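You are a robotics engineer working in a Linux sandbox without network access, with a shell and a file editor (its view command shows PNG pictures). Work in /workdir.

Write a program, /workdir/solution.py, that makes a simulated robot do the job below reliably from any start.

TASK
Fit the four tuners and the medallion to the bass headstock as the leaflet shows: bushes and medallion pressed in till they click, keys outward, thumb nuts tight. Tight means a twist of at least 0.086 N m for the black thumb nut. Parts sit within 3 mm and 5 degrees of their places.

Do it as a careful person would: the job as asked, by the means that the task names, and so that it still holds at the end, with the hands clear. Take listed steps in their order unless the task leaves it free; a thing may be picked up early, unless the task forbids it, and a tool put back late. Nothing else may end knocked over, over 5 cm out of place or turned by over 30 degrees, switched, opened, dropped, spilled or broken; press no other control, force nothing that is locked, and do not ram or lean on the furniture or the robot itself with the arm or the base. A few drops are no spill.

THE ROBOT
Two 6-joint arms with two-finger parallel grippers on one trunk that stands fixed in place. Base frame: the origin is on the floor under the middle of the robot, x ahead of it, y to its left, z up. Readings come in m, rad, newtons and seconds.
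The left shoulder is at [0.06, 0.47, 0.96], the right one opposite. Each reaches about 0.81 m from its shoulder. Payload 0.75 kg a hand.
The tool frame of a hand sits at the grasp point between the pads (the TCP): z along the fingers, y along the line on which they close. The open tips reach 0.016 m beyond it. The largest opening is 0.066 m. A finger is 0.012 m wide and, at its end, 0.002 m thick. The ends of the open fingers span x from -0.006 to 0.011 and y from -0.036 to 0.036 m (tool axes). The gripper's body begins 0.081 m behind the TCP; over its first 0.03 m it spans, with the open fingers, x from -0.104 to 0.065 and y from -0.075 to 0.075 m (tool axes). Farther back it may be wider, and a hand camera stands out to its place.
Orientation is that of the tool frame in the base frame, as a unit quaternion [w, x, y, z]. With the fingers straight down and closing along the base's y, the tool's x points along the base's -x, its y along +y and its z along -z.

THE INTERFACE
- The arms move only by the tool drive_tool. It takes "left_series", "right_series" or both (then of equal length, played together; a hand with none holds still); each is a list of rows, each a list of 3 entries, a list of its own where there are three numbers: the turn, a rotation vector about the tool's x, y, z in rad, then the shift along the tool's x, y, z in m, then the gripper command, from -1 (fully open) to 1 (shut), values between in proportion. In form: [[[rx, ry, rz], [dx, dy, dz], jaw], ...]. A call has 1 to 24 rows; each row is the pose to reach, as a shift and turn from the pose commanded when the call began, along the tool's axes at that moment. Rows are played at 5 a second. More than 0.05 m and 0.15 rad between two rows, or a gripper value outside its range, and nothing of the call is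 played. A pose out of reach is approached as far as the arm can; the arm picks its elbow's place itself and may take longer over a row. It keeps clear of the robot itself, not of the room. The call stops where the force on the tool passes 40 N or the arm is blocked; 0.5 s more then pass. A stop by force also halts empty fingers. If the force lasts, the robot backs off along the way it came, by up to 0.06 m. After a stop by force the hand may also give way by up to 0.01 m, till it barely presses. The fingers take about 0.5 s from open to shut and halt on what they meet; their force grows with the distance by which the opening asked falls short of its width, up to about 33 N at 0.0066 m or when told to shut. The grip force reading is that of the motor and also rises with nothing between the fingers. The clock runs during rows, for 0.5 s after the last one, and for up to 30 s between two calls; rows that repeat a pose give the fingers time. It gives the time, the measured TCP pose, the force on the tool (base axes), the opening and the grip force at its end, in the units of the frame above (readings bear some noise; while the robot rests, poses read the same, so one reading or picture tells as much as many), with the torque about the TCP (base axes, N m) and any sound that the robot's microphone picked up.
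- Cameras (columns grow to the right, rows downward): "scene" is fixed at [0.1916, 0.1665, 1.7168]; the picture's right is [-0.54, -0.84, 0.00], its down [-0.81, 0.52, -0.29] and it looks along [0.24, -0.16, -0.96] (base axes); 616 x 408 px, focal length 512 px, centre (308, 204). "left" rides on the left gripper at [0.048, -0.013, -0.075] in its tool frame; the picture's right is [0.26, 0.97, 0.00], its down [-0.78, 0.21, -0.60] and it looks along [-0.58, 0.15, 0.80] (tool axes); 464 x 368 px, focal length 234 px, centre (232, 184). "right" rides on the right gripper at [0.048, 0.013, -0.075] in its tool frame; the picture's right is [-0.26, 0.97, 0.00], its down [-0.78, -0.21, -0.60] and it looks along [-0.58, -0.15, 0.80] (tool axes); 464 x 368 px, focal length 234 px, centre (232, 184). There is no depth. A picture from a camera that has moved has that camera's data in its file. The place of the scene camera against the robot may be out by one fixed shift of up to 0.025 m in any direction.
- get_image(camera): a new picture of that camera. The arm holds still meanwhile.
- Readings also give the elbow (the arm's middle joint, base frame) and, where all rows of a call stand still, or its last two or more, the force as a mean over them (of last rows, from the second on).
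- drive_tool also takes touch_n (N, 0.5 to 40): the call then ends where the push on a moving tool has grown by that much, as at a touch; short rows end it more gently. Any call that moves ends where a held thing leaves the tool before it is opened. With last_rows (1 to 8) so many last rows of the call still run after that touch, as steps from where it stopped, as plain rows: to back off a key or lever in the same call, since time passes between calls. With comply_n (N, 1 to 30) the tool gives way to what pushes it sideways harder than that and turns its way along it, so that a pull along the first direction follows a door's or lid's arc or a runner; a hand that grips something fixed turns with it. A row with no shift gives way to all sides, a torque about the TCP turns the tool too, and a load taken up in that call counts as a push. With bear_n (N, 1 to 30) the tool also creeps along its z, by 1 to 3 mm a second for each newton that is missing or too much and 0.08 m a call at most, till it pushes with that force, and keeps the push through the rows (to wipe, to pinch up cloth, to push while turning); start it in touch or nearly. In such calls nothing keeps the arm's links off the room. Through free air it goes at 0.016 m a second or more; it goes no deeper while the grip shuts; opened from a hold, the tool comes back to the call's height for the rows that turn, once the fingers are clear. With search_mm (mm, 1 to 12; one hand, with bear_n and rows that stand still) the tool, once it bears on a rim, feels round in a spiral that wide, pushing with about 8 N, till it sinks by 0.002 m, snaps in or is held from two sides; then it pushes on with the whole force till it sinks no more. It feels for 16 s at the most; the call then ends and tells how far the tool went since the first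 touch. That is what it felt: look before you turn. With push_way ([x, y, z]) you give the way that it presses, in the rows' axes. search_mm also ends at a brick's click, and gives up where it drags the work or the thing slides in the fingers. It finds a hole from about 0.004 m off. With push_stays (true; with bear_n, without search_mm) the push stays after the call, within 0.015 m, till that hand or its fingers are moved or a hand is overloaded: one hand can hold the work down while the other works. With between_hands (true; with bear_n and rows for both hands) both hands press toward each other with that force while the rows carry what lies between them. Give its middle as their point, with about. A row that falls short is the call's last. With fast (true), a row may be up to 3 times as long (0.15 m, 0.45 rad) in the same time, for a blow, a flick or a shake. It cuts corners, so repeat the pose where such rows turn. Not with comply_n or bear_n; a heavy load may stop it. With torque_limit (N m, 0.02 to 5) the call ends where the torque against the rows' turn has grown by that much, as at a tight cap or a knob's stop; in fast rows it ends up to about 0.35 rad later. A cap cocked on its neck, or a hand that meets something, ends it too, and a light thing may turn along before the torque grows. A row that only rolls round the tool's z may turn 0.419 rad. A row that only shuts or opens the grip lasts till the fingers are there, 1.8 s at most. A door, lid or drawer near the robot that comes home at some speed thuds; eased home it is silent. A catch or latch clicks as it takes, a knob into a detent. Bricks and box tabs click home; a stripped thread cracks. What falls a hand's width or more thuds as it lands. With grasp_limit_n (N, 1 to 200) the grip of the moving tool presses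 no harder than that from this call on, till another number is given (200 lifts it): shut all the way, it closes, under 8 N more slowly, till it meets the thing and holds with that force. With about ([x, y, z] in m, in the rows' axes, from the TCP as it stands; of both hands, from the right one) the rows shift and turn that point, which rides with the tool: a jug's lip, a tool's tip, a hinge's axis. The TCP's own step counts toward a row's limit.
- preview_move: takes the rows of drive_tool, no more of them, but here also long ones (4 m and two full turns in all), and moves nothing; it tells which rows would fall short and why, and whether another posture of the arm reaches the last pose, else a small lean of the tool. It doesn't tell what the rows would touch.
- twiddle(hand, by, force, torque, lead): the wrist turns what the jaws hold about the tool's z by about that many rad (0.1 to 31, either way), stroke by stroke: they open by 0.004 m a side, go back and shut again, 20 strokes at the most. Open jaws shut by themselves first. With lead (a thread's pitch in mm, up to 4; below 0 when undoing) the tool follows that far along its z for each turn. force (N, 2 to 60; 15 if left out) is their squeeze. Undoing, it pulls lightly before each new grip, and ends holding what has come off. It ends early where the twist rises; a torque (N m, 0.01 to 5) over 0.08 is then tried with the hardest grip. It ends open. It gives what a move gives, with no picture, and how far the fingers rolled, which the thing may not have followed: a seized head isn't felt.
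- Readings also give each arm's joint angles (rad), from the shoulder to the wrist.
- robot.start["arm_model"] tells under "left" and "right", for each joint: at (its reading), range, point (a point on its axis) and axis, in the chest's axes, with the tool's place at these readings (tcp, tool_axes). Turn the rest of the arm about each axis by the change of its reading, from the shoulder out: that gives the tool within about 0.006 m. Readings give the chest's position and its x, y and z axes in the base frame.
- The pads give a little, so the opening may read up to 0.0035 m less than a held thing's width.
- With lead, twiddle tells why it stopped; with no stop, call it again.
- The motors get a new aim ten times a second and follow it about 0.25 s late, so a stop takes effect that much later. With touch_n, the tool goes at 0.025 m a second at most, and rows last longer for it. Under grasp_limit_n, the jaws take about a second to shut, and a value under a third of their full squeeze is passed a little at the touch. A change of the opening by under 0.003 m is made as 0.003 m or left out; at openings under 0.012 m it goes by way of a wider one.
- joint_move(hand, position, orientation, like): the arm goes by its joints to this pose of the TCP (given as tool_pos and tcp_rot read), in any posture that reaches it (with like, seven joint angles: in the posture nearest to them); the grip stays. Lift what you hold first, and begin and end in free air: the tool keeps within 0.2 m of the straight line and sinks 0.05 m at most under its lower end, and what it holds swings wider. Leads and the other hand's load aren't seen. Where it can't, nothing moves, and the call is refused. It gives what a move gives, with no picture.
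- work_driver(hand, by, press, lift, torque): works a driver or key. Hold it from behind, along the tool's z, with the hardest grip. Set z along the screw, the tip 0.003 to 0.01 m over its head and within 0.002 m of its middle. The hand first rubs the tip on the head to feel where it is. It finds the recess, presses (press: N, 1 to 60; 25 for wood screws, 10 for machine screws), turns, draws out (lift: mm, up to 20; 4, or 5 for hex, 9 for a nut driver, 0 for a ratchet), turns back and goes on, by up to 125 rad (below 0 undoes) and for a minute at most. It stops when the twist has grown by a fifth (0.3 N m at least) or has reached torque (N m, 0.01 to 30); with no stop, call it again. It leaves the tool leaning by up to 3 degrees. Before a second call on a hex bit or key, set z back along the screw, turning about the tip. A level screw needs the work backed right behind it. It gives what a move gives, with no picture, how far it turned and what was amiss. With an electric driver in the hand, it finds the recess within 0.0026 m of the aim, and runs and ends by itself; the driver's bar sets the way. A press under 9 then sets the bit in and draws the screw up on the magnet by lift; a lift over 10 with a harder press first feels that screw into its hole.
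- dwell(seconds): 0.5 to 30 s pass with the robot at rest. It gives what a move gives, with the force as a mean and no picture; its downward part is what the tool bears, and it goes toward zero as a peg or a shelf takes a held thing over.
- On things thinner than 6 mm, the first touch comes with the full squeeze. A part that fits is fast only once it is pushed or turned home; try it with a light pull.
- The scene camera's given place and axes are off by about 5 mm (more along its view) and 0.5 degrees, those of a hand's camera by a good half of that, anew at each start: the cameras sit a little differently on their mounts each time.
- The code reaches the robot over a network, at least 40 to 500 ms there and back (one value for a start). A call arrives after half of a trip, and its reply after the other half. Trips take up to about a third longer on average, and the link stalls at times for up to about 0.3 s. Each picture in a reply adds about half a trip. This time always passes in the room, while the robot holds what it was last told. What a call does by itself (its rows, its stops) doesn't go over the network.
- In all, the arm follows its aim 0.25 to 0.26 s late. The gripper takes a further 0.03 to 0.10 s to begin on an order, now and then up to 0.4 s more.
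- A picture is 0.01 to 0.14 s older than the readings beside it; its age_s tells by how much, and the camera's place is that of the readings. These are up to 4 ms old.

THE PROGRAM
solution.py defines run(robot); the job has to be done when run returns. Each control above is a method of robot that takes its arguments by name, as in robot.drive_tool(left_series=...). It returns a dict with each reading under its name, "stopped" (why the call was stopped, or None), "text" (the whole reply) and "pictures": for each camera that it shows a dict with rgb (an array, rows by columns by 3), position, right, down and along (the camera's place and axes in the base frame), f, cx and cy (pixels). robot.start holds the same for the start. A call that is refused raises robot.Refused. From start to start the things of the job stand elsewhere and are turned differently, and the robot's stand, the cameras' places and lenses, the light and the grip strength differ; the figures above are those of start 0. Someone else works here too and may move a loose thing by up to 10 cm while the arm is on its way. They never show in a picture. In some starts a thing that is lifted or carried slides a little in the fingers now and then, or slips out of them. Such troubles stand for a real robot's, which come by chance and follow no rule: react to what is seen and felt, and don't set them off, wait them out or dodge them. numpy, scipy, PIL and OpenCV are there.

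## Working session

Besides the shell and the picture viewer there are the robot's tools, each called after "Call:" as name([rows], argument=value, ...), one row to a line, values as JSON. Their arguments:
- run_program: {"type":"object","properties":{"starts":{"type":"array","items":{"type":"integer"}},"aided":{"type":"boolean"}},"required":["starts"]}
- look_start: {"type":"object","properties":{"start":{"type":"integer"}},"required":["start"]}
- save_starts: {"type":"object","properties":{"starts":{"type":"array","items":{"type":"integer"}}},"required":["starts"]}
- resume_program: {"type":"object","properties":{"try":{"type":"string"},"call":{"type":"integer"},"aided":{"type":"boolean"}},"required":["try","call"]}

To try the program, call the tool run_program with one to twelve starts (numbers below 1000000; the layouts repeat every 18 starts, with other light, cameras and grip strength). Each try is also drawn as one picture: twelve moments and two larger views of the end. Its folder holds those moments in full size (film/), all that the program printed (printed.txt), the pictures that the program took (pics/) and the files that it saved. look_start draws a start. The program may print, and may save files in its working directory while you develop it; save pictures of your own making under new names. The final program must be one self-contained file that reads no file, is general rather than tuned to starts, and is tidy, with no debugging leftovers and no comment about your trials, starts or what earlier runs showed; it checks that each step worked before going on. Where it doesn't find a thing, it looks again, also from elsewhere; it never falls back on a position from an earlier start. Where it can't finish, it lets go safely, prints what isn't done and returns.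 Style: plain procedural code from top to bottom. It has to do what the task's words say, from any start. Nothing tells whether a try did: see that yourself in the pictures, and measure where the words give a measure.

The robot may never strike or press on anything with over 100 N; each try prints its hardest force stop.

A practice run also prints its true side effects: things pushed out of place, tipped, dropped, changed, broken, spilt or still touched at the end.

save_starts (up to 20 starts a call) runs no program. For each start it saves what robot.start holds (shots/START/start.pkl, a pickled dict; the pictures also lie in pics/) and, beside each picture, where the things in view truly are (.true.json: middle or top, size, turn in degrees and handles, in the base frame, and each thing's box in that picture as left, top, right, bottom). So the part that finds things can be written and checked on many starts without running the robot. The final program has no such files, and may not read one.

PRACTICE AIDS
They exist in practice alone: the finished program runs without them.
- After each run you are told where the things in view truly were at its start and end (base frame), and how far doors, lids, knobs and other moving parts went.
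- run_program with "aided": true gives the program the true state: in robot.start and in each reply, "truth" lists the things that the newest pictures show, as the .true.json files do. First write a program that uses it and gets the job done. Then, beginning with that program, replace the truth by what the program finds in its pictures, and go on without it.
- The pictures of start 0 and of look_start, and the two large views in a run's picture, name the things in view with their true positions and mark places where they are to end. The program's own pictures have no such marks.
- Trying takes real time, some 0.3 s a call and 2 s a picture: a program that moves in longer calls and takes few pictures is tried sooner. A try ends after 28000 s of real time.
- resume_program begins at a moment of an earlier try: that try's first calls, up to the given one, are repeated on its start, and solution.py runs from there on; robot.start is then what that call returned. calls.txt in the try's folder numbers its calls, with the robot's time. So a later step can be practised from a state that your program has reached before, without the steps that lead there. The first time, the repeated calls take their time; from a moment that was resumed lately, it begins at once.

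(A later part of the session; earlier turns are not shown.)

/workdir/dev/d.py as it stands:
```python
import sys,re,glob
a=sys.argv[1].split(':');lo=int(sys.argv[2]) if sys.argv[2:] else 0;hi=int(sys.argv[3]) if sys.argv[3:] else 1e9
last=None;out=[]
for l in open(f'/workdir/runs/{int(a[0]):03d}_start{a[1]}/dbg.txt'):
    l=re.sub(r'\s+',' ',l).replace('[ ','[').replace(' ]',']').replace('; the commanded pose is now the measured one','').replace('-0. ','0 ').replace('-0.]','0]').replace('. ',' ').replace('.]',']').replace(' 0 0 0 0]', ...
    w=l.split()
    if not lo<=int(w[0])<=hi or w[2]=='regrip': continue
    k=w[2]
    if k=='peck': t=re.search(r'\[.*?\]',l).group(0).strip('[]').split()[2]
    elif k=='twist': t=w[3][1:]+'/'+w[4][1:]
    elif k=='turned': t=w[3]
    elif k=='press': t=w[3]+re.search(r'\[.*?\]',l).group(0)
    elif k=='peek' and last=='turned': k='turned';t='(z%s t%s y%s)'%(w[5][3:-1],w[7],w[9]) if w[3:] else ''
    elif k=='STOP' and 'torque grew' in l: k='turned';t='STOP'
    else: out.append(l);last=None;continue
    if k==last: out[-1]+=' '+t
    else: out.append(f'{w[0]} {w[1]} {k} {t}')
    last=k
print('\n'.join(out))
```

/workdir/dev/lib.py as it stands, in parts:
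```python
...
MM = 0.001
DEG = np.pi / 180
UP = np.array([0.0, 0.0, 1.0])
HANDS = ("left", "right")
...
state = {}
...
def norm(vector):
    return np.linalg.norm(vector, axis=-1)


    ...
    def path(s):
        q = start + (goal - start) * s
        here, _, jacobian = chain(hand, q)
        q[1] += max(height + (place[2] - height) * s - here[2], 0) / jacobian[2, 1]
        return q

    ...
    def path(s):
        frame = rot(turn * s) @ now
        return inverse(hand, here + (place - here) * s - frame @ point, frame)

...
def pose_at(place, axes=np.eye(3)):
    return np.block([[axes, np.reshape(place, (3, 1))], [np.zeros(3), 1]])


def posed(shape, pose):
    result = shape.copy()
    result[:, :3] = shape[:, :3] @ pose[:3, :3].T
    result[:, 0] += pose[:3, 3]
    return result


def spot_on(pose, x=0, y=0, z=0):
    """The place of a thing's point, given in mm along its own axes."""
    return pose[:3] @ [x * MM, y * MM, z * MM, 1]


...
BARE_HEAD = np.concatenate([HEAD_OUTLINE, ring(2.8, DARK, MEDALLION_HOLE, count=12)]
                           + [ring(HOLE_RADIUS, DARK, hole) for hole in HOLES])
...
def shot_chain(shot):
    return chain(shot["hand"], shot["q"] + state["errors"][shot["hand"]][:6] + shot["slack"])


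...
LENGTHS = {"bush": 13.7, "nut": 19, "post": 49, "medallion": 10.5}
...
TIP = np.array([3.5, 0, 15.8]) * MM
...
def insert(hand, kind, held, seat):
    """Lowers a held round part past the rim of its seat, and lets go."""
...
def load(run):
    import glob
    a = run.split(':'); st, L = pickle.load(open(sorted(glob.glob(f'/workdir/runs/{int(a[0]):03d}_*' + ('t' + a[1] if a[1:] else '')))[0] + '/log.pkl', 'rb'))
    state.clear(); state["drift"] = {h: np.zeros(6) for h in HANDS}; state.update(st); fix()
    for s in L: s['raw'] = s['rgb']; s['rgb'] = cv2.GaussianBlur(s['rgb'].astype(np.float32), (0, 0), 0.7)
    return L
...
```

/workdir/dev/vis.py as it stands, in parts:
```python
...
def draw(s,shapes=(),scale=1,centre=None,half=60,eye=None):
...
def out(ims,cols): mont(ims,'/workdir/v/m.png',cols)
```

```bash
cd /workdir; python dev/d.py 37:6 60 135; echo; python dev/d.py 37:5 195 245;  echo; python dev/d.py 37:5 985 1100
```

```text
76 133s SURVEY bush [[-172.0, -35.0], [-172.0, 18.0], [-170.0, 66.0], [-182.0, 101.0]]
76 133s SURVEY plate [[-61.0, 242.0], [49.0, 262.0], [68.0, 119.0], [-47.0, 76.0]]
76 133s SURVEY nut [[-172.0, -184.0], [-171.0, -134.0], [-172.0, -284.0], [-172.0, -235.0]]
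76 133s SURVEY post [[-92.0, -187.0], [-92.0, -240.0], [-92.0, -294.0], [-92.0, -132.0]]
76 133s SURVEY medallion [[-172.0, -84.0]]
77 138s CHECKPOINT bush
79 140s FETCH bush left lean 18
83 145s sight [0.5 -0.5] 0.84
85 148s at [0 0.2 0.3] F [-1 0 -1] gap 0.0339
87 148s hold [1.4 -1.2] 0.83 tilt 0.0 gap 0.0157 [0.353, 0.162, 0.758] tilt 5 yaw -90.0
88 151s held [2.5 -0.7 69.4] F [3 -1 -1] gap 0.0157
91 155s hold [0.1 0 0 0 0 0.1] 0.74 tilt 0.3 gap 0.0157 [0.511, 0.107, 0.794] tilt 6 yaw -83.0
91 155s head [0.6 0.1]
92 156s peck 2.1
94 159s STOP stopped in row 3 (left hand): the held thing left the tool
94 159s MISHAP stopped in row 3 (left hand): the held thing left the tool

197 299s hold [0 0 0 0 0 -0.1] 0.62 tilt 0.2 gap 0.0168 [0.553, 0.017, 0.793] tilt 1 yaw -77.0
197 299s head [0 0.2]
198 301s peck 1.2 -2.7 -2.8 -3.3 -3.5
203 306s peek [0.554, 0.017, 0.787] tilt 6 yaw -77.0
207 310s head [0 0.2 -0.1 0 0 0.1]
207 310s sight [-0.4 0] 0.95
207 310s placed False [0.554, 0.018, 0.781] tilt 0 yaw -75.0
209 312s head [-0.5 0.6 0 0 0 0.3]
215 320s over [-0.1 0.2 0.2] F [2 0 0] gap 0.0118
216 322s press 1[-0.2 0.5 -0.7] 6[-0.6 0.6 -1.6] 12[-0.7 0.8 -1.6] 18[-0.8 0.9 -1.6] 22[-1.6 1.5 -2.1]
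222 331s STOP stopped in row 5 (left hand): the held thing left the tool
222 331s MISHAP stopped in row 5 (left hand): the held thing left the tool
226 335s head [-0.1 0.1 -0.1 0 0 0]
233 345s over [-0.3 0 0.4] F [1 0 0] gap 0.0118
234 347s press 1[-0.8 0.3 -0.6] 6[-1 0.5 -0.9]
236 350s HEARD snap
236 350s press 12[-1 0.5 -1.9]
239 353s peek [0.554, 0.018, 0.78] tilt 0 yaw -97.0
240 354s CHECKPOINT plate
242 358s FETCH plate [-136.4 270.5 -42.2 0 0 -165] -0.76

985 1666s twist .14/0.18 .21/0.21 .24/0.09
989 1670s peek [0.512, 0.015, 0.796] tilt 0 yaw -84.0
991 1672s CHECKPOINT post
993 1678s FETCH post left lean 29
996 1681s sight [0.2 0] 0.98
1000 1687s at [-0.6 0.2 -0.3] F [-7 0 -2] gap 0.0339
1002 1688s hold [0.3 -0.4] 0.93 tilt 0.0 gap 0.021 [0.441, -0.069, 0.769] tilt 1 yaw -90.0
1004 1692s STOP stopped in row 10 (left hand): the held thing left the tool
1004 1692s MISHAP stopped in row 10 (left hand): the held thing left the tool
1028 1721s SURVEY post [[-93.0, -186.0], [-93.0, -131.0], [-93.0, -294.0], [-93.0, -240.0]]
1031 1727s FETCH post left lean 29
1034 1730s sight [0.3 0] 0.89
1038 1736s at [-0.2 0.4 -0.3] F [-1 1 -1] gap 0.0339
1040 1737s hold [0.3 0.3] 0.8 tilt 0.0 gap 0.0213 [0.441, -0.068, 0.769] tilt 1 yaw -51.0
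1041 1741s held [-0.8 1.1 69.8] F [10 0 -2] gap 0.0213
1045 1746s hold [-0.1 0.2 0 0 0 -0.1] 0.69 tilt 0.3 gap 0.0213 [0.512, 0.109, 0.815] tilt 3 yaw -36.0
1054 1764s swing [0.6 0 2.2] 0.46 [0.512, 0.11, 0.822] tilt 2 yaw -36.0
1056 1765s hold [0 0] 0.62 tilt 0.1 gap 0.0213 [0.511, 0.108, 0.815] tilt 1 yaw -36.0
1056 1765s head [0 0.4 -0.1 0 0 -0.1]
1057 1767s peck 0.6 -1.7 -4.6 -6.9 -10.1 -12.4 -16.5
1064 1775s peek [0.512, 0.108, 0.795] tilt 2 yaw -37.0
1068 1779s head [0.6 0.2 0.1 0 0 0.1]
1068 1779s sight [-0.2 -0.3] 0.54
1068 1779s placed False [0.512, 0.108, 0.772] tilt 0 yaw -37.0
1069 1780s CHECKPOINT post
```

```bash
cd /workdir; python dev/d.py 37:1 345 440; echo; python dev/d.py 37:1 545 575; echo;  python dev/d.py 37:1 860 900; echo; python dev/d.py 37:1 1180 1300
```

```text
345 473s press 25[-1.5 -1.8 -3.9] 28[-1.7 -2 -3.9]
349 478s peek [0.554, 0.018, 0.781] tilt 0 yaw -69.0
351 479s head [0.7 0.3 -0.2 0 0 -0.1]
355 484s over [-0.1 -0.3 1.2] F [-3 -1 -1] gap 0.0112
356 486s press 1[1.2 -0.6 0.4] 6[0.8 -1.2 -0.2] 12[0.7 -1.2 -0.5]
360 491s STOP stopped in row 4 (left hand): the force on the tool passed its limit at 40 N (the readings are from after the stop)
360 491s press 18[-0.5 -2.2 -3]
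363 494s peek [0.554, 0.018, 0.781] tilt 0 yaw -69.0
365 496s head [0.8 0.2 0 0 0 -0.2]
370 502s over [0.3 0 0.8] F [6 1 0] gap 0.0117
371 504s press 1[0.3 -0.3 0.6] 6[0.3 -0.2 0.1]
373 507s HEARD snap
373 507s press 12[0.1 0.1 -1]
376 510s peek [0.554, 0.018, 0.78] tilt 0 yaw -68.0
377 511s CHECKPOINT plate
379 514s FETCH plate [-78.2 239.9 -42.2 0 0 -158.2] -0.66
383 523s sight [-0.6 0.4] 0.78
385 526s at [0.2 0.3 0.6] F [-1 0 -1] gap 0.0199
388 528s hold [-0.1 -0.1 -0.7 1.6 0.1 -0.3] 0.96 tilt 1.7 gap 0.0075 [0.434, 0.296, 0.752] tilt 0 yaw -69.0
393 539s hold [0 -0.1 -0.2 0.7 -0.4 -0.1] 0.82 tilt 0.7 gap 0.0075 [0.577, 0.087, 0.81] tilt 1 yaw 90.0
393 539s head [0.7 0.1 0.1 0 0 0.1]
395 540s hold [0 0 -0.1 0.4 0 0] 0.85 tilt 0.6 gap 0.0075 [0.576, 0.087, 0.808] tilt 2 yaw 91.0
395 540s head [0.4 0.1 0 0 0 0.1]
396 542s peck -2 -6.8
398 543s hold [0.1 -0.1 -0.2 0.7 0 0.1] 0.81 tilt 1.4 gap 0.0075 [0.578, 0.088, 0.798] tilt 2 yaw 91.0
399 545s peck 2.7 1.8 -0.1 -4
403 548s peek [0.578, 0.088, 0.791] tilt 2 yaw 90.0
408 561s head [1 -0.1 0.1 0 0 0]
408 561s sight [-0.5 0.2 0 0 0 0.3] 0.78
408 561s placed [0.578, 0.088, 0.79] tilt 0 yaw 90.0
409 563s CHECKPOINT plate
411 565s FETCH plate [-47 79 -42.2 0 0 -177.7] 0.38
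411 565s restage -1.99 [-77.9 239 -42.2 0 0 -161]
414 572s sight [0.4 0 0 0 0 0.6] 0.49
414 572s MISHAP the plate has been moved
430 606s SURVEY plate [[60.0, 271.0], [59.0, 117.0], [-48.0, 79.0]]
432 610s FETCH plate [-47.3 79.3 -42.2 0 0 -177.7] 0.37
432 610s restage -1.99 [-77.9 239 -42.2 0 0 -161]
436 619s sight [0.3 0.2 0 0 0 0.6] 0.65
438 622s at [0.4 0.9 -0.2] F [-7 -1 -1] gap 0.0199

546 789s head [0.8 0.1 -0.2 0 0 -0.1]
546 789s sight [0.1 0 0 0 0 0.1] 0.95
546 789s placed [0.488, 0.039, 0.79] tilt 0 yaw -90.0
547 791s CHECKPOINT nut
549 793s GONE nut [0.37 -0.06 0.78]
556 802s SURVEY nut [[-172.0, -132.0], [-173.0, -282.0], [-173.0, -232.0], [-173.0, -182.0]]
559 808s FETCH nut left lean 18
562 812s sight [0.3 -0.4] 0.85
568 820s at [0.6 0 0.8] F [6 -1 -1] gap 0.0338
570 821s hold [0.8 -0.4] 0.82 tilt 0.0 gap 0.0167 [0.362, -0.071, 0.767] tilt 0 yaw -90.0
571 824s held [1.4 0.5 60.2] F [2 0 -1] gap 0.0167
574 828s hold [-0.1 0.3 0 0 0 0.1] 0.55 tilt 0.4 gap 0.0167 [0.556, 0.111, 0.812] tilt 0 yaw -65.0
574 828s head [0 -0.3 0.1 0 0 0]
575 829s peck 2.7

864 1350s turned 8.5 (z t0 y-163.0)
878 1372s STOP stopped in row 9 (left hand): the held thing left the tool
878 1372s turned 9.4 (z t0 y-162.0)
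890 1388s STOP stopped in row 9 (left hand): the held thing left the tool
890 1388s turned 10.4 (z t0 y-124.0)

1180 1870s hold [-0.3 -0.5] 0.91 tilt 0.0 gap 0.0213 [0.441, -0.069, 0.769] tilt 0 yaw -90.0
1181 1874s held [-0.9 -0.4 72.9] F [-8 1 -2] gap 0.0213
1184 1877s hold [0 -0.1 0 0 0 -0.1] 0.84 tilt 0.9 gap 0.0213 [0.512, 0.108, 0.817] tilt 3 yaw -73.0
1193 1894s swing [3 3 -0.6] 0.31 [0.512, 0.109, 0.826] tilt 4 yaw -74.0
1195 1896s hold [0.1 -0.1] 0.78 tilt 0.5 gap 0.0213 [0.511, 0.109, 0.818] tilt 3 yaw -74.0
1195 1896s head [-0.1 0.4 -0.4 0 0 -0.1]
1196 1897s peck 2 -0.6 -0.8 -0.9 -0.9 -0.9 -0.9 -0.8 -0.9 -0.7 -0.7 -0.8 -0.8 -0.7 -0.7
1212 1916s hold [0 0] 0.76 tilt 0.3 gap 0.0213 [0.514, 0.108, 0.815] tilt 4 yaw -73.0
1219 1922s swing [3 3 -1.4] 0.35 [0.513, 0.107, 0.823] tilt 4 yaw -74.0
1221 1924s hold [0 0] 0.74 tilt 0.2 gap 0.0213 [0.512, 0.108, 0.816] tilt 3 yaw -73.0
1221 1924s head [0.2 0.1 -0.1 0 0 0]
1222 1926s peck 1.8 0.2 -0.9 -1 -0.8 -1 -1 0.5 -2 -2.7 -4.5 -5.9 -7.3 -9 -9 -10.1 -11 -11.7 -13.5
1241 1949s HEARD pop
1241 1949s peck -13 -12.9 -13.2 -13.4 -14.5 -16
1247 1955s peek [0.512, 0.106, 0.797] tilt 6 yaw -73.0
1248 1957s HEARD snap
1251 1959s head [0.2 0.2]
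1251 1959s sight [-0.6 -0.1] 0.54
1251 1959s placed False [0.512, 0.108, 0.772] tilt 0 yaw -73.0
1252 1961s CHECKPOINT post
1254 1962s GONE post [0.45 -0.11 0.8]
```

```bash
cd /workdir; cat dev/vis.py; cat dev/ed.py; ls runs/037_start6 | head -30; ls shots; cat > dev/t1.py <<'E'
import sys; sys.path.insert(0,'dev')
from lib import *
for r in sys.argv[1:]:
    L=load(r); last={}
    print('==',r)
    for s in L:
        for t in s['truth'] or []:
            k=t['name']; c=np.array(t['centre'])
            if k in last and (norm(c-last[k][0])>0.003) and s['tag'] not in k: print(s['n'],s['tag'],k,last[k],c,t.get('tilt'))
            last[k]=(c,s['n'])
E
python dev/t1.py 37:6 | head -20
```

```text
from lib import *
from mont import mont
def draw(s,shapes=(),scale=1,centre=None,half=60,eye=None):
    eye=camera(s) if eye is None else eye
    im=s['raw'][...,::-1];o=np.zeros(2)
    if centre is not None:
        c=project(s,eye,np.array(centre)) if len(centre)==3 else np.array(centre);o=(c-half).round();im=cv2.warpAffine(im,np.array([[1,0,-o[0]],[0,1,-o[1]]],float),(2*half,2*half))
    im=cv2.resize(im,None,fx=scale,fy=scale,interpolation=cv2.INTER_CUBIC if scale>1 else cv2.INTER_AREA)
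    for k,sh in enumerate(shapes):
        for u in project(s,eye,sh[:,0] if sh.ndim==3 else sh):
            u=(u-o+0.5)*scale-0.5
            if abs(u).max()<5000: cv2.circle(im,(int(round(u[0])),int(round(u[1]))),1 if scale>1.9 else 0,[(0,255,0),(0,0,255),(255,0,255),(255,0,0)][k%4],-1)
    cv2.putText(im,f"{s['n']} {s['tag']}",(3,12),0,0.4,(0,255,0),1)
    return im
def out(ims,cols): mont(ims,'/workdir/v/m.png',cols)
def sub(f,*pairs):
    f='/workdir/src/'+f;s=open(f).read()
    for a,b in zip(pairs[::2],pairs[1::2]):
        assert a in s,(f,a)
        s=s.replace(a,b)
    open(f,'w').write(s)
def setdef(f,name,text):
    import re
    f='/workdir/src/'+f;s=open(f).read()
    m=re.search(r'^def '+name+r'\(.*?(?=^\S|\Z)',s,re.S|re.M);assert m,name
    body=m.group(0);tail=body[len(body.rstrip()):]
    s=s[:m.start()]+(text.strip('\n')+tail if text else '')+s[m.end():]
    open(f,'w').write(s)
calls.txt
ck_77.pkl
dbg.txt
film
film.png
log.pkl
moves.pkl
pics
printed.txt
solution.py
0
1
10
11
12
13
14
15
16
17
2
3
4
5
6
7
8
9
== 37:6
49 survey tuner plate (array([0.56, 0.32, 0.75]), 46) [0.46 0.14 0.75] 0
49 survey geared string post (array([ 0.44, -0.23,  0.77]), 46) [ 0.44 -0.07  0.77] 0
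49 survey geared string post (array([ 0.44, -0.07,  0.77]), 49) [ 0.44 -0.12  0.77] 0
49 survey tuner plate (array([0.46, 0.14, 0.75]), 49) [0.58 0.18 0.75] 0
49 survey geared string post (array([ 0.44, -0.12,  0.77]), 49) [ 0.44 -0.18  0.77] 0
49 survey tuner plate (array([0.58, 0.18, 0.75]), 49) [0.56 0.32 0.75] 0
49 survey geared string post (array([ 0.44, -0.18,  0.77]), 49) [ 0.44 -0.23  0.77] 0
49 survey brass bush (array([0.36, 0.03, 0.76]), 46) [0.35 0.16 0.76] 0
49 survey black thumb nut (array([ 0.36, -0.22,  0.77]), 46) [ 0.36 -0.07  0.77] 0
49 survey brass bush (array([0.35, 0.16, 0.76]), 49) [0.36 0.13 0.76] 0
49 survey black thumb nut (array([ 0.36, -0.07,  0.77]), 49) [ 0.36 -0.12  0.77] 0
49 survey brass bush (array([0.36, 0.13, 0.76]), 49) [0.36 0.08 0.76] 0
49 survey black thumb nut (array([ 0.36, -0.12,  0.77]), 49) [ 0.36 -0.17  0.77] 0
49 survey brass bush (array([0.36, 0.08, 0.76]), 49) [0.36 0.03 0.76] 0
49 survey black thumb nut (array([ 0.36, -0.17,  0.77]), 49) [ 0.36 -0.22  0.77] 0
51 survey tuner plate (array([0.56, 0.32, 0.75]), 49) [0.46 0.14 0.75] 0
51 survey geared string post (array([ 0.44, -0.23,  0.77]), 49) [ 0.44 -0.07  0.77] 0
51 survey geared string post (array([ 0.44, -0.07,  0.77]), 51) [ 0.44 -0.12  0.77] 0
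51 survey tuner plate (array([0.46, 0.14, 0.75]), 51) [0.58 0.18 0.75] 0Traceback (most recent call last):
  File "/workdir/dev/t1.py", line 9, in <module>
    if k in last and (norm(c-last[k][0])>0.003) and s['tag'] not in k: print(s['n'],s['tag'],k,last[k],c,t.get('tilt'))
                                                                       ~~~~~^^^^^^^^^^^^^^^^^^^^^^^^^^^^^^^^^^^^^^^^^^^
BrokenPipeError: [Errno 32] Broken pipe
```

```bash
cd /workdir; cat > dev/t1.py <<'E'
import json,glob,numpy as np
for s in range(18):
    f=[f for f in glob.glob(f'shots/{s}/**/*.true.json',recursive=True) if 'scene' in f][0]
    T=json.load(open(f)); T=T if isinstance(T,list) else T.get('things',T)
    if s==6: print(sorted({t['name'] for t in T})); print([t for t in T if 'bush' in t['name']][0])
    o=[]
    for k in ('bush','tuner plate','nut','medal','post'):
        o.append(k[-5:]+' '+' '.join('(%d,%d%s)'%(round(t['centre'][0]*1e3),round(t['centre'][1]*1e3),',%d'%t['yaw'] if k=='tuner plate' else '') for t in T if k in t['name'] and t['centre'][1]<0.41))
    print(s,' | '.join(o))
E
python dev/t1.py
```

```text
0 bush (361,180) (371,113) (350,67) (361,30) | plate (455,162,-78) (424,283,-104) (574,180,-75) (565,317,-90) | nut (361,-70) (361,-120) (361,-170) (361,-220) | medal  | post (441,-69) (441,-123) (441,-177) (441,-231)
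1 bush (361,180) (361,130) (350,97) (361,30) | plate (461,142,-88) (433,295,-68) (568,176,-80) (571,329,-76) | nut (361,-70) (361,-120) (361,-170) (361,-220) | medal  | post (441,-69) (441,-123) (441,-177) (441,-231)
2 bush (361,180) (354,115) (361,80) (361,30) | plate (460,117,-120) (453,282,-59) (574,203,-89) (614,334,-62) | nut (361,-70) (361,-120) (361,-170) (361,-220) | medal  | post (441,-69) (441,-123) (441,-177) (441,-231)
3 bush (354,195) (358,155) (363,112) (355,48) | plate (456,178,-79) (464,287,-81) (580,207,-89) (685,312,-72) | nut (361,-70) (361,-120) (361,-170) (361,-220) | medal  | post (441,-69) (441,-123) (441,-177) (441,-231)
4 bush (349,189) (361,130) (365,96) (361,30) | plate (460,170,-61) (473,305,-94) (576,202,-76) (614,349,-57) | nut (361,-70) (361,-120) (361,-170) (361,-220) | medal  | post (441,-69) (441,-123) (441,-177) (441,-231)
5 bush (361,180) (361,130) (361,80) (361,30) | plate (449,160,-105) (372,328,-75) (568,216,-83) (503,332,-78) | nut (361,-70) (361,-120) (361,-170) (361,-220) | medal  | post (441,-69) (441,-123) (441,-177) (441,-231)
['black thumb nut', 'brass bush', 'geared string post', 'tuner plate']
{'name': 'brass bush', 'centre': [0.352, 0.163, 0.757], 'size': [0.018, 0.017, 0.014], 'yaw': -88.0, 'tilt': 0, 'foot_top_z': [0.75, 0.764], 'box': [192, 215, 202, 226]}
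6 bush (352,163) (362,129) (361,80) (361,30) | plate (462,142,-95) (449,309,-96) (578,178,-77) (561,315,-62) | nut (361,-70) (361,-120) (361,-170) (361,-220) | medal  | post (441,-69) (441,-123) (441,-177) (441,-231)
7 bush (352,193) (368,143) (361,80) (361,30) | plate (465,181,-120) (446,326,-121) (573,220,-92) (607,351,-84) | nut (361,-70) (361,-120) (361,-170) (361,-220) | medal  | post (441,-69) (441,-123) (441,-177) (441,-231)
8 bush (361,180) (360,115) (361,80) (355,15) | plate (454,121,-86) (470,325,-85) (569,184,-78) (580,338,-94) | nut (361,-70) (361,-120) (361,-170) (361,-220) | medal  | post (441,-69) (441,-123) (441,-177) (441,-231)
9 bush (361,180) (361,130) (361,80) (361,30) | plate (446,147,-73) (445,299,-90) (558,193,-93) (581,335,-101) | nut (361,-70) (361,-120) (361,-170) (361,-220) | medal  | post (441,-69) (441,-123) (441,-177) (441,-231)
10 bush (361,180) (361,129) (361,80) (354,45) | plate (452,125,-86) (443,311,-107) (557,202,-80) (583,346,-77) | nut (361,-70) (361,-120) (361,-170) (361,-220) | medal  | post (441,-69) (441,-123) (441,-177) (441,-231)
11 bush (352,166) (361,130) (361,80) (373,16) | plate (465,171,-104) (407,273,-95) (576,194,-84) (569,319,-63) | nut (361,-70) (361,-120) (361,-170) (361,-220) | medal  | post (441,-69) (441,-123) (441,-177) (441,-231)
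12 bush (369,166) (361,130) (350,93) (372,48) | plate (451,163,-77) (407,343,-111) (553,220,-89) (670,317,-89) | nut (361,-70) (361,-120) (361,-170) (361,-220) | medal  | post (441,-69) (441,-123) (441,-177) (441,-231)
13 bush (361,179) (355,115) (361,80) (361,30) | plate (470,202,-87) (452,328,-127) (571,210,-89) (697,293,-102) | nut (361,-70) (361,-120) (361,-170) (361,-220) | medal  | post (441,-69) (441,-123) (441,-177) (441,-231)
14 bush (358,165) (368,115) (361,80) (353,16) | plate (461,171,-117) (409,295,-127) (590,203,-87) (697,299,-47) | nut (361,-70) (361,-120) (361,-170) (361,-220) | medal  | post (441,-69) (441,-123) (441,-177) (441,-231)
15 bush (371,166) (352,116) (361,80) (361,30) | plate (445,88,-90) (428,304,-120) (512,196,-84) (560,351,-87) | nut (361,-70) (361,-120) (361,-170) (361,-220) | medal  | post (441,-69) (441,-123) (441,-177) (441,-231)
16 bush (354,166) (361,130) (361,80) (368,15) | plate (450,182,-67) (414,327,-74) (579,196,-77) (579,319,-84) | nut (361,-70) (361,-120) (361,-170) (361,-220) | medal  | post (441,-69) (441,-123) (441,-177) (441,-231)
17 bush (365,165) (361,130) (361,80) (361,30) | plate (469,220,-76) (468,348,-73) (581,215,-95) (704,240,-69) | nut (361,-70) (361,-120) (361,-170) (361,-220) | medal  | post (441,-69) (441,-123) (441,-177) (441,-231)
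```

```bash
cd /workdir; cat > dev/t2.py <<'E'
import sys; sys.path.insert(0,'dev')
from vis import *
L=load('37:6')
out([draw(s) for s in L if s['n'] in (79,83,87,91)]+[draw(s) for s in L if 94<s['n']<125][:5],3)
E
python dev/t2.py && echo ok
```

```text
ok
```

View /workdir/v/m.png

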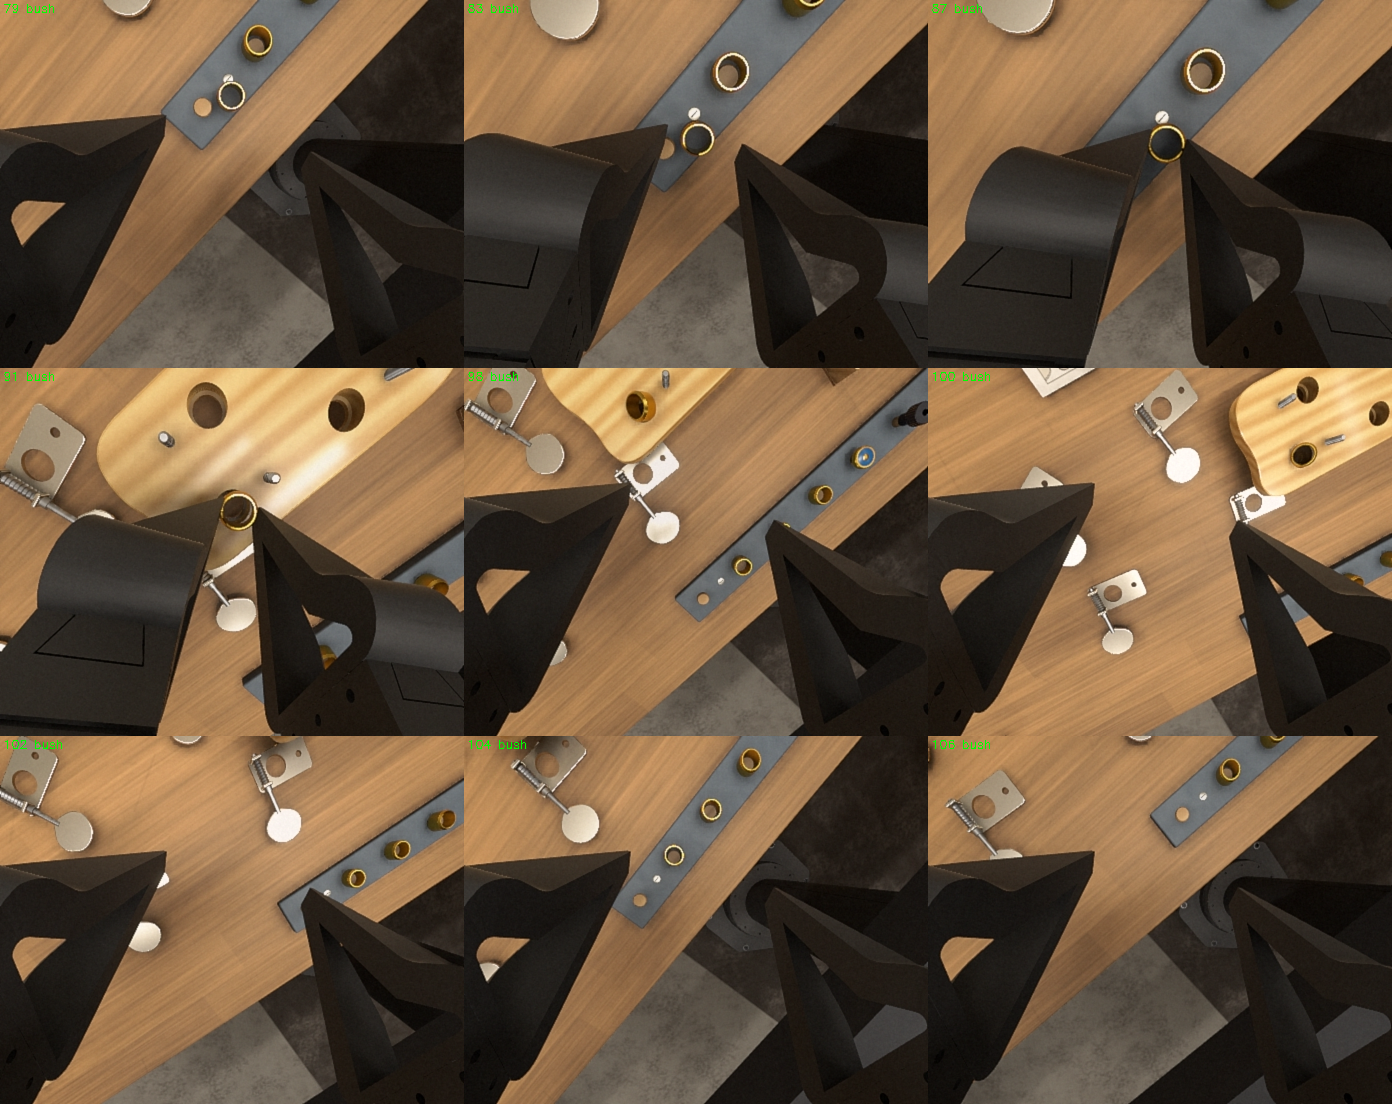

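```bash
cd /workdir; cat > dev/t1.py <<'E'
import sys; sys.path.insert(0,'dev')
from lib import *
for r in sys.argv[1:]:
    L=load(r); o=[];prev=None
    W=pose_at([0.533,0.063,0.784])@np.linalg.inv(state['head'])
    for s in L:
        k=s['tag']
        if k in LENGTHS and 0.013<s['gap']<0.024 and s['truth']:
            p,A,_=shot_chain(s); tip=(W@np.r_[p+A@TIP,1])[:3]
            T=[t for t in s['truth'] if k in t['name']]
            if not T: continue
            t=min(T,key=lambda t:norm(t['centre']-tip)); top=np.array(t['centre'])+UP*LENGTHS[k]/2*MM
            if norm(top-tip)>0.02: continue
            near=norm(tip[:2]-[0.533,0.05])<0.085
            if not near: prev=(tip-top); 
            elif prev is not None:
                o.append('%s%s %.1f>%.1f g%.1f'%(k[0],s['hand'][0],-prev[2]*1e3,(top-tip)[2]*1e3,s['gap']*1e3)); prev=None
    print(r,' | '.join(o))
E
python dev/t1.py 37:0 37:1 37:3 37:4 37:5 37:6 37:7 37:8
```

```text
37:0 bl 3.4>4.1 g16.3 | bl 3.7>3.7 g16.3 | bl 3.9>4.0 g16.6 | bl 3.7>4.9 g16.6 | nl 6.4>8.6 g16.8 | nl 7.0>8.6 g16.6 | nl 6.8>8.7 g16.5 | nr 7.9>7.9 g16.2 | pl 8.5>9.4 g21.1
37:1 bl 3.8>3.1 g16.3 | bl 3.9>2.4 g16.5 | bl 5.0>3.2 g16.7 | bl 4.3>3.2 g16.7 | nl 6.1>5.6 g16.7 | nl 7.2>7.3 g16.7 | nl 6.3>5.5 g16.3 | nr 6.8>7.7 g16.3 | pl 8.7>9.2 g21.3
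37:3 bl 3.8>2.3 g16.1 | bl 4.7>4.0 g16.3 | bl 4.3>2.9 g16.6 | bl 6.3>4.0 g16.6
37:4 bl 4.0>4.4 g16.6 | bl 3.9>4.5 g16.6 | bl 4.2>3.7 g16.6 | bl 4.6>4.9 g16.8 | nl 6.8>7.7 g16.8 | nl 6.6>7.6 g16.8 | nl 9.0>10.5 g16.8 | nr 6.7>6.6 g16.3 | pl 8.2>8.7 g21.4 | pl 10.1>11.5 g21.1 | pr 8.6>9.4 g21.1 | pr 8.3>9.3 g21.1
37:5 bl 4.1>4.7 g16.2 | bl 3.9>4.3 g16.5 | bl 4.3>4.1 g16.5 | bl 4.5>4.6 g16.8 | nl 6.8>6.0 g16.8 | nl 7.5>6.2 g16.8 | nr 6.4>6.5 g16.5 | nr 7.0>6.6 g16.2 | pl 9.3>8.3 g21.3
37:6 bl 3.6>1.9 g15.7 | bl 4.5>3.6 g16.6 | bl 4.7>3.1 g16.3 | bl 4.6>2.4 g16.0 | bl 3.7>2.6 g16.0
37:7 bl 3.7>4.4 g16.6 | bl 3.9>4.4 g16.4 | bl 4.1>4.8 g16.6 | bl 3.9>5.3 g16.6 | nl 6.0>7.7 g16.8 | nl 7.7>10.0 g16.6 | nl 5.8>8.1 g16.4 | nl 7.3>9.1 g16.2 | nl 7.8>9.5 g16.4
37:8 bl 4.0>3.5 g16.3 | bl 4.0>4.2 g16.5 | bl 4.3>4.9 g16.6 | bl 4.0>4.0 g16.6 | nl 6.9>6.6 g16.8 | nl 6.7>6.4 g16.6 | nl 6.9>7.0 g16.3 | nl 7.7>8.3 g16.3 | nl 6.4>6.7 g16.3
```

```bash
cd /workdir; cat > dev/t2.py <<'E'
import sys; sys.path.insert(0,'dev')
from vis import *
for r in '0 1 3 4 5 6 7 8'.split():
    L=load('37:'+r); print(r,[ (state['errors'][h][6:9]/MM).round(1).tolist()+(state['errors'][h][9:]/DEG).round(2).tolist() for h in HANDS], L[0]['f'], L[12]['f'])
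L=load('37:1')
ims=[draw(s,[posed(BARE_HEAD,state['head'])],2,spot_on(state['head']),115) for s in L[:4]]
ims+=[draw(s,[posed(BARE_HEAD,state['head']),s['post'][0][None]],2,s['post'][0]-[0,0,0.04],115) for s in L if 'post' in s][:2]
out(ims,3)
E
python dev/t2.py && echo ok
```

```text
0 [[-1.2, -0.3, -0.8, -0.27, -0.1, 0.04], [-0.1, 4.4, 2.8, 0.01, 0.1, -0.02]] 234.5 234.5
1 [[-3.1, 1.1, 8.1, 0.01, -0.03, 0.06], [-0.1, -0.0, -0.0, 0.27, 0.07, 0.02]] 234.5 234.5
3 [[-1.4, 2.1, 1.1, -0.03, 0.1, 0.17], [1.2, -2.6, -1.6, 0.19, -0.11, 0.09]] 234.5 234.5
4 [[0.7, -0.2, -2.4, -0.3, -0.22, 0.13], [0.7, -2.8, -0.4, 0.14, 0.01, -0.09]] 234.5 234.5
5 [[-4.2, -0.9, 1.6, 0.07, -0.19, 0.14], [0.4, 1.3, -1.5, -0.15, -0.08, -0.06]] 234.5 234.5
6 [[2.0, -3.6, -5.2, -0.32, -0.01, -0.16], [1.6, 1.2, -5.0, -0.05, -0.34, 0.22]] 234.5 234.5
7 [[0.6, -1.5, 2.2, 0.16, 0.03, 0.03], [-3.5, 2.2, 0.7, -0.04, -0.14, -0.25]] 234.5 234.5
8 [[0.1, 1.1, -0.6, -0.3, -0.17, 0.1], [-2.6, -1.4, 5.0, 0.24, -0.11, 0.13]] 234.5 234.5
ok
```

View /workdir/v/m.png

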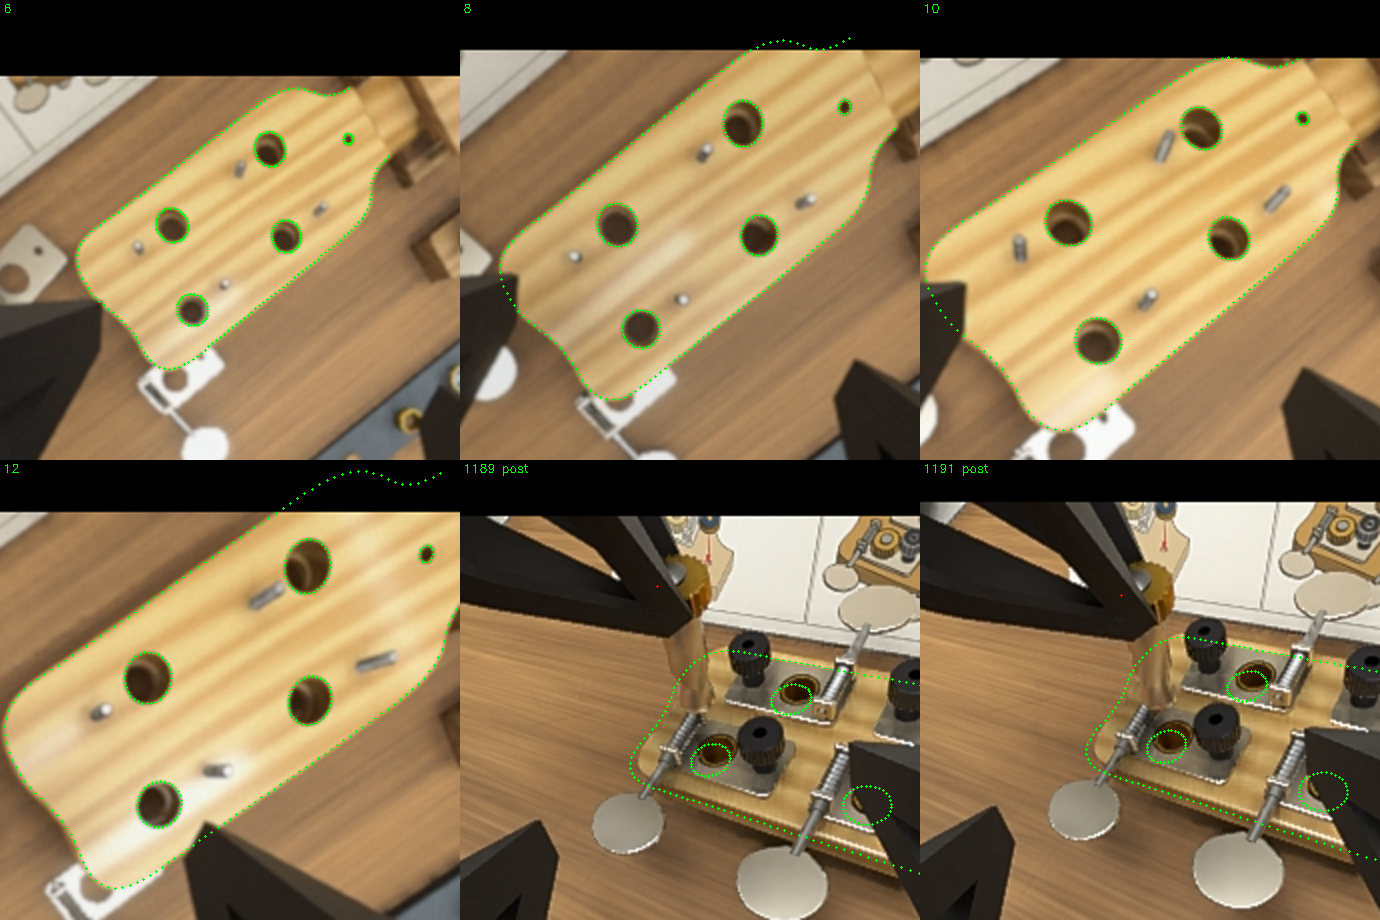

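```bash
cd /workdir; for s in 0 4; do grep -E "swing|FETCH post|peck|MISHAP" runs/037_start$s/dbg.txt >/dev/null; python dev/d.py 37:$s | awk '/CHECKPOINT post/{p=1} p' | grep -E "swing|FETCH|peck|MISHAP|HEARD|placed|press" | cut -c1-150; done; for s in 0 1 3 4 5 7 8; do echo "== $s"; python dev/d.py 37:$s | grep -E " press | over |snap" | sed -E 's/^[0-9]+ [0-9]+s //; s/ F .*//; s/press //; s/HEARD //' | tr '\n' ' ' | sed 's/over/\n/g' | cut -c1-200; done
```

```text
987 1564s FETCH post left lean 25
1009 1596s swing [0.2 1.5 0.2] 0.41 [0.511, 0.107, 0.827] tilt 1 yaw -74.0
1012 1599s peck -2.4 -4.7 -6.1 -7.2 -8.3 -10.2 -12.1 -13.5 -13.8 -14.5 -14.7 -16.3
1028 1616s placed False [0.512, 0.108, 0.772] tilt 0 yaw -69.0
925 1544s FETCH post left lean 26
945 1575s swing [-1.4 -1.5 0.6] 0.42 [0.513, 0.109, 0.826] tilt 0 yaw -74.0
948 1578s peck 1 -1.8 -4.4 -7.7 -11.2 -14.4 -17.2
959 1590s placed False [0.512, 0.108, 0.772] tilt 0 yaw -76.0
962 1594s MISHAP stopped in row 6 (left hand): the arm was blocked (hand on the other arm)
987 1633s FETCH post left lean 41
1012 1672s swing [-1.4 1.5 0.2] 0.42 [0.555, 0.088, 0.827] tilt 1 yaw -69.0
1015 1675s peck 4.3 2.5 1.1 -0.3 -0.9 -2.1 -3.2 -3.8 -4 -5.5 -6.6 -7.8 -8.8 -9.4 -10.4 -11.4 -11.5 -12 -12.7 -13.1 -14.3 -14.1 -15.2
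1042 1708s placed False [0.554, 0.088, 0.772] tilt 0 yaw -67.0
1047 1723s FETCH post right lean 32
1057 1746s MISHAP stopped in row 10 (right hand): the force on the tool passed its limit at 40 N (the readings are from after the stop)
1085 1781s FETCH post right lean 32
1109 1819s swing [-1.4 -1.5 -1.8] 0.42 [0.513, 0.036, 0.827] tilt 1 yaw -80.0
1112 1823s peck 1.3 -2.7 -3.8 -6.1 -8.9 -12.5 -15.5
1123 1835s placed False [0.512, 0.038, 0.772] tilt 0 yaw -77.0
1126 1839s FETCH post right lean 37
1144 1861s swing [-2.2 -1.5 0.2] 0.38 [0.552, 0.015, 0.823] tilt 1 yaw -84.0
1147 1864s peck -0.6 -0.2 -1.8 -2.7 -2.9 -3.1 -3.7 -4 -5 -8.2 -11.1 -14.9 -17.7
1164 1884s placed False [0.554, 0.018, 0.772] tilt 0 yaw -79.0
1167 1888s FETCH medallion right lean 22
1180 1905s peck 1.7 1.2 -2 -4.3
1188 1914s placed True
1195 1922s press 1[-0.2 -0.2 -0.1] 6[-0.3 -0.3 -0.4] 12[-0.6 -0.3 -1.2]
1198 1927s HEARD snap
1198 1927s press 18[-0.4 -0.3 -1.7]
== 0

 [0.1 -0.5 1] 1[-0.1 -0.4 -0.1] 6[-0.5 -0.3 -1.5] snap 12[-0.7 -0.8 -2.8] 
 [0.2 0 1.3] 1[-0.6 0.2 -1.3] 6[-1.3 0.3 -2.1] 12[-1.7 0.6 -2.5] 18[-2.2 0.4 -2.7] 22[-2.1 0.4 -2.8] 
 [-0.2 0 0.8] 1[-0.8 0.1 -0.6] 6[-1.1 0.2 -1.5] snap 12[-1.3 0.5 -2.7] 
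 [-0.1 0.4 1.1] 1[0 0.3 -0.3] 6[-0.2 0.4 -0.7] 12[0 0.5 -1] snap 18[-0.7 0.6 -2] 
 [-0.1 0.4 0.6] 1[0.1 1.2 -0.5] 6[-0.4 1.8 -2] 12[-0.5 1.7 -3] 18[-0.7 1.7 -3.1] 22[-0.7 1.8 -3.2] 
 [-0.2 -0.2 0.2] 1[0 0 -0.3] snap 6[-0.6 0.2 -1.6] 
== 1

 [0.1 -0.4 1.4] 1[-0.1 -1.6 -0.8] 6[-0.2 -1.6 -1.7] 12[-1.5 -2.2 -4.2] 18[-1.6 -2.2 -4.3] 22[-1.4 -2.2 -4.4] 
 [0.2 0.1 0.5] 1[-0.1 0.7 -0.2] 6[0 0.7 -0.8] 12[-0.5 0.8 -1.4] snap 18[-0.2 0.6 -2.1] 
 [-0.1 -0.3 0.5] 1[-0.1 -0.4 0.2] 6[0.1 0 -0.5] snap 12[0 0 -1.6] 
 [-0.1 -0.4 0.4] 1[-0.1 -0.6 0.1] 6[-0.6 -3 -2.9] 12[-0.6 -3.1 -3.2] 18[-0.8 -3.2 -3.6] 22[-0.9 -3.1 -4.1] 
 [0.1 -0.3 0.6] 1[-0.1 -0.6 0] 6[-0.3 -0.6 -0.5] snap 12[-0.5 0 -1.7] 
 [0.1 -0.4 0.8] 1[-0.3 -1.5 0.4] 6[-1.2 -2.1 -2.9] 12[-1.2 -2.1 -3.1] 18[-1.2 -2.2 -3.3] 22[-1.1 -2.3 -3.4] 
 [0.1 -0.1 1.5] 1[0.3 -0.3 0.6] 6[-1.2 -1.9 -3.2] 12[-1.4 -2.1 -3.3] 18[-1.4 -2.1 -3.4] 22[-1.3 -2.2 -3.6] 25[-1.3 -2.1 -3.7] 
 [0.4 0.1 1.7] 1[0.2 -0.3 0.8] 6[-1.7 -1.7 -3.4] 12[-1.7 -1.7 -3.6] 18[-1.8 -1.9 -3.6] 22[-1.7 -1.9 -3.7] 25[-1.5 -1.8 -3.9] 28[-1.7 -2 -3.9] 
 [-0.1 -0.3 1.2] 1[1.2 -0.6 0.4] 6[0.8 -1.2 -0.2] 12[0.7 -1.2 -0.5] 18[-0.5 -2.2 -3] 
 [0.3 0 0.8] 1[0.3 -0.3 0.6] 6[0.3 -0.2 0.1] snap 12[0.1 0.1 -1] snap 
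== 3

 [-0.3 0.2 0.3] 1[-0.4 -0.5 -1.1] 6[-0.6 -0.8 -2.6] 12[-0.6 -0.9 -3.1] 18[-0.8 -0.9 -3.2] 22[-0.8 -0.9 -3.2] 
 [0.3 -0.2 0.6] 1[-0.2 -0.4 -1.1] 6[-0.3 -0.3 -1.4] 12[-1.1 -1.3 -2.7] 18[-2.1 -2.3 -5.1] 
 [0.5 0 -0.1] 1[-0.2 0.2 -0.8] snap 6[-0.4 0.2 -2.4] 
 [-0.3 0.2 0.8] 1[-1.3 0.4 -1.3] 6[-2 0.7 -2.1] snap 12[-2.1 0.6 -2.5] 
 [-0.2 0.1 0.6] 1[-1.3 -1.3 -2.2] 6[-1.6 -1.8 -3.6] 12[-1.7 -1.5 -3.7] 18[-1.9 -1.5 -3.8] 22[-2.1 -1.5 -3.9] 
 [-0.3 0.2 1.1] 1[-0.5 0.3 -0.6] 6[-1 0.8 -1.3] 12[-1.2 0.8 -2.3] 18[-1.4 1 -2.5] 22[-1.3 1.1 -2.5] 25[-2.9 1.1 -2.8] 
 [-0.4 -0.1 1.3] 1[-1.1 -0.3 -1.8] snap 6[-0.9 0.1 -2.2] 
== 4

 [0.2 -0.2 0.9] 1[0.2 -0.3 0.7] 6[-0.8 -0.2 -1.1] snap 12[-1 -0.2 -2.5] 
 [0.2 0.3 1.3] 1[-0.1 0.6 0] 6[-0.1 0.5 -1.4] snap 12[-0.4 0.6 -2.5] 
 [-0.1 0 0.4] 1[-0.6 0.2 -0.5] 6[-0.4 0.3 -0.9] 12[-1 0.2 -1.5] snap 18[-1 0.2 -2.2] 
 [0.2 0.1 0.2] 1[0.5 0 -0.2] 6[0.1 0.3 -0.8] snap 12[-0.1 0.2 -1.7] 
 [-0.3 -0.1 0.9] 1[-0.2 -0.2 -0.1] 6[-0.3 -0.3 -0.4] 12[-0.6 -0.3 -1.2] snap 18[-0.4 -0.3 -1.7] 
== 5

 [0.3 0.2 1.1] 1[-0.1 0.1 -1.1] 6[-0.1 0.2 -1.3] snap 12[-0.3 0.5 -2.3] 
 [-0.2 -0.3 1.2] 1[-0.5 0.2 -1] 6[-0.7 0.4 -1.4] snap 12[-0.6 0.2 -2.4] 
 [-0.1 -0.1 1.7] 1[-0.5 0.1 0.3] 6[-1.7 0 -1.5] snap 12[-1.6 0.3 -2.5] 
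 [-0.1 0.2 0.2] 1[-0.2 0.5 -0.7] 6[-0.6 0.6 -1.6] 12[-0.7 0.8 -1.6] 18[-0.8 0.9 -1.6] 22[-1.6 1.5 -2.1] 
 [-0.3 0 0.4] 1[-0.8 0.3 -0.6] 6[-1 0.5 -0.9] snap 12[-1 0.5 -1.9] 
== 7

 [0 -0.2 1] 1[-0.9 -0.6 -1.2] 6[-0.5 -0.6 -1.6] snap 12[-1.1 -0.5 -2.8] 
 [0.1 -0.3 1.4] 1[-0.5 -0.4 -1.3] snap 6[-0.5 -0.3 -2.7] 
 [0.1 0.3 1.5] 1[-0.5 0.7 -0.6] 6[-0.4 0.7 -0.9] snap 12[-0.5 0.8 -2.2] 
 [-0.3 0.1 0.2] 1[-0.2 0.1 -0.5] 6[-0.2 0.1 -1.2] snap 12[-0.9 0.2 -2] 
== 8

 [0.1 0.1 1.5] 1[-0.7 0.3 -0.6] 6[-0.7 0.2 -1] snap 12[-0.4 0.4 -2.4] 
 [-0.2 0.1 0.9] 1[-0.5 0.3 -0.6] 6[-0.1 0.4 -1.3] 12[-0.8 0.4 -2.3] 18[-0.7 0.5 -2.8] snap 22[-0.2 0.3 -3] 
 [0.4 -0.2 0.4] 1[-0.1 -0.1 -0.6] snap 6[0.2 -0.1 -2] 
 [0.5 -0.1 0.9] 1[0 -0.2 0] 6[0.4 0 -0.5] 12[-0.3 -0.1 -1.6] 18[-0.2 -0.1 -1.9] snap 22[0.2 0 -2.2] 
```

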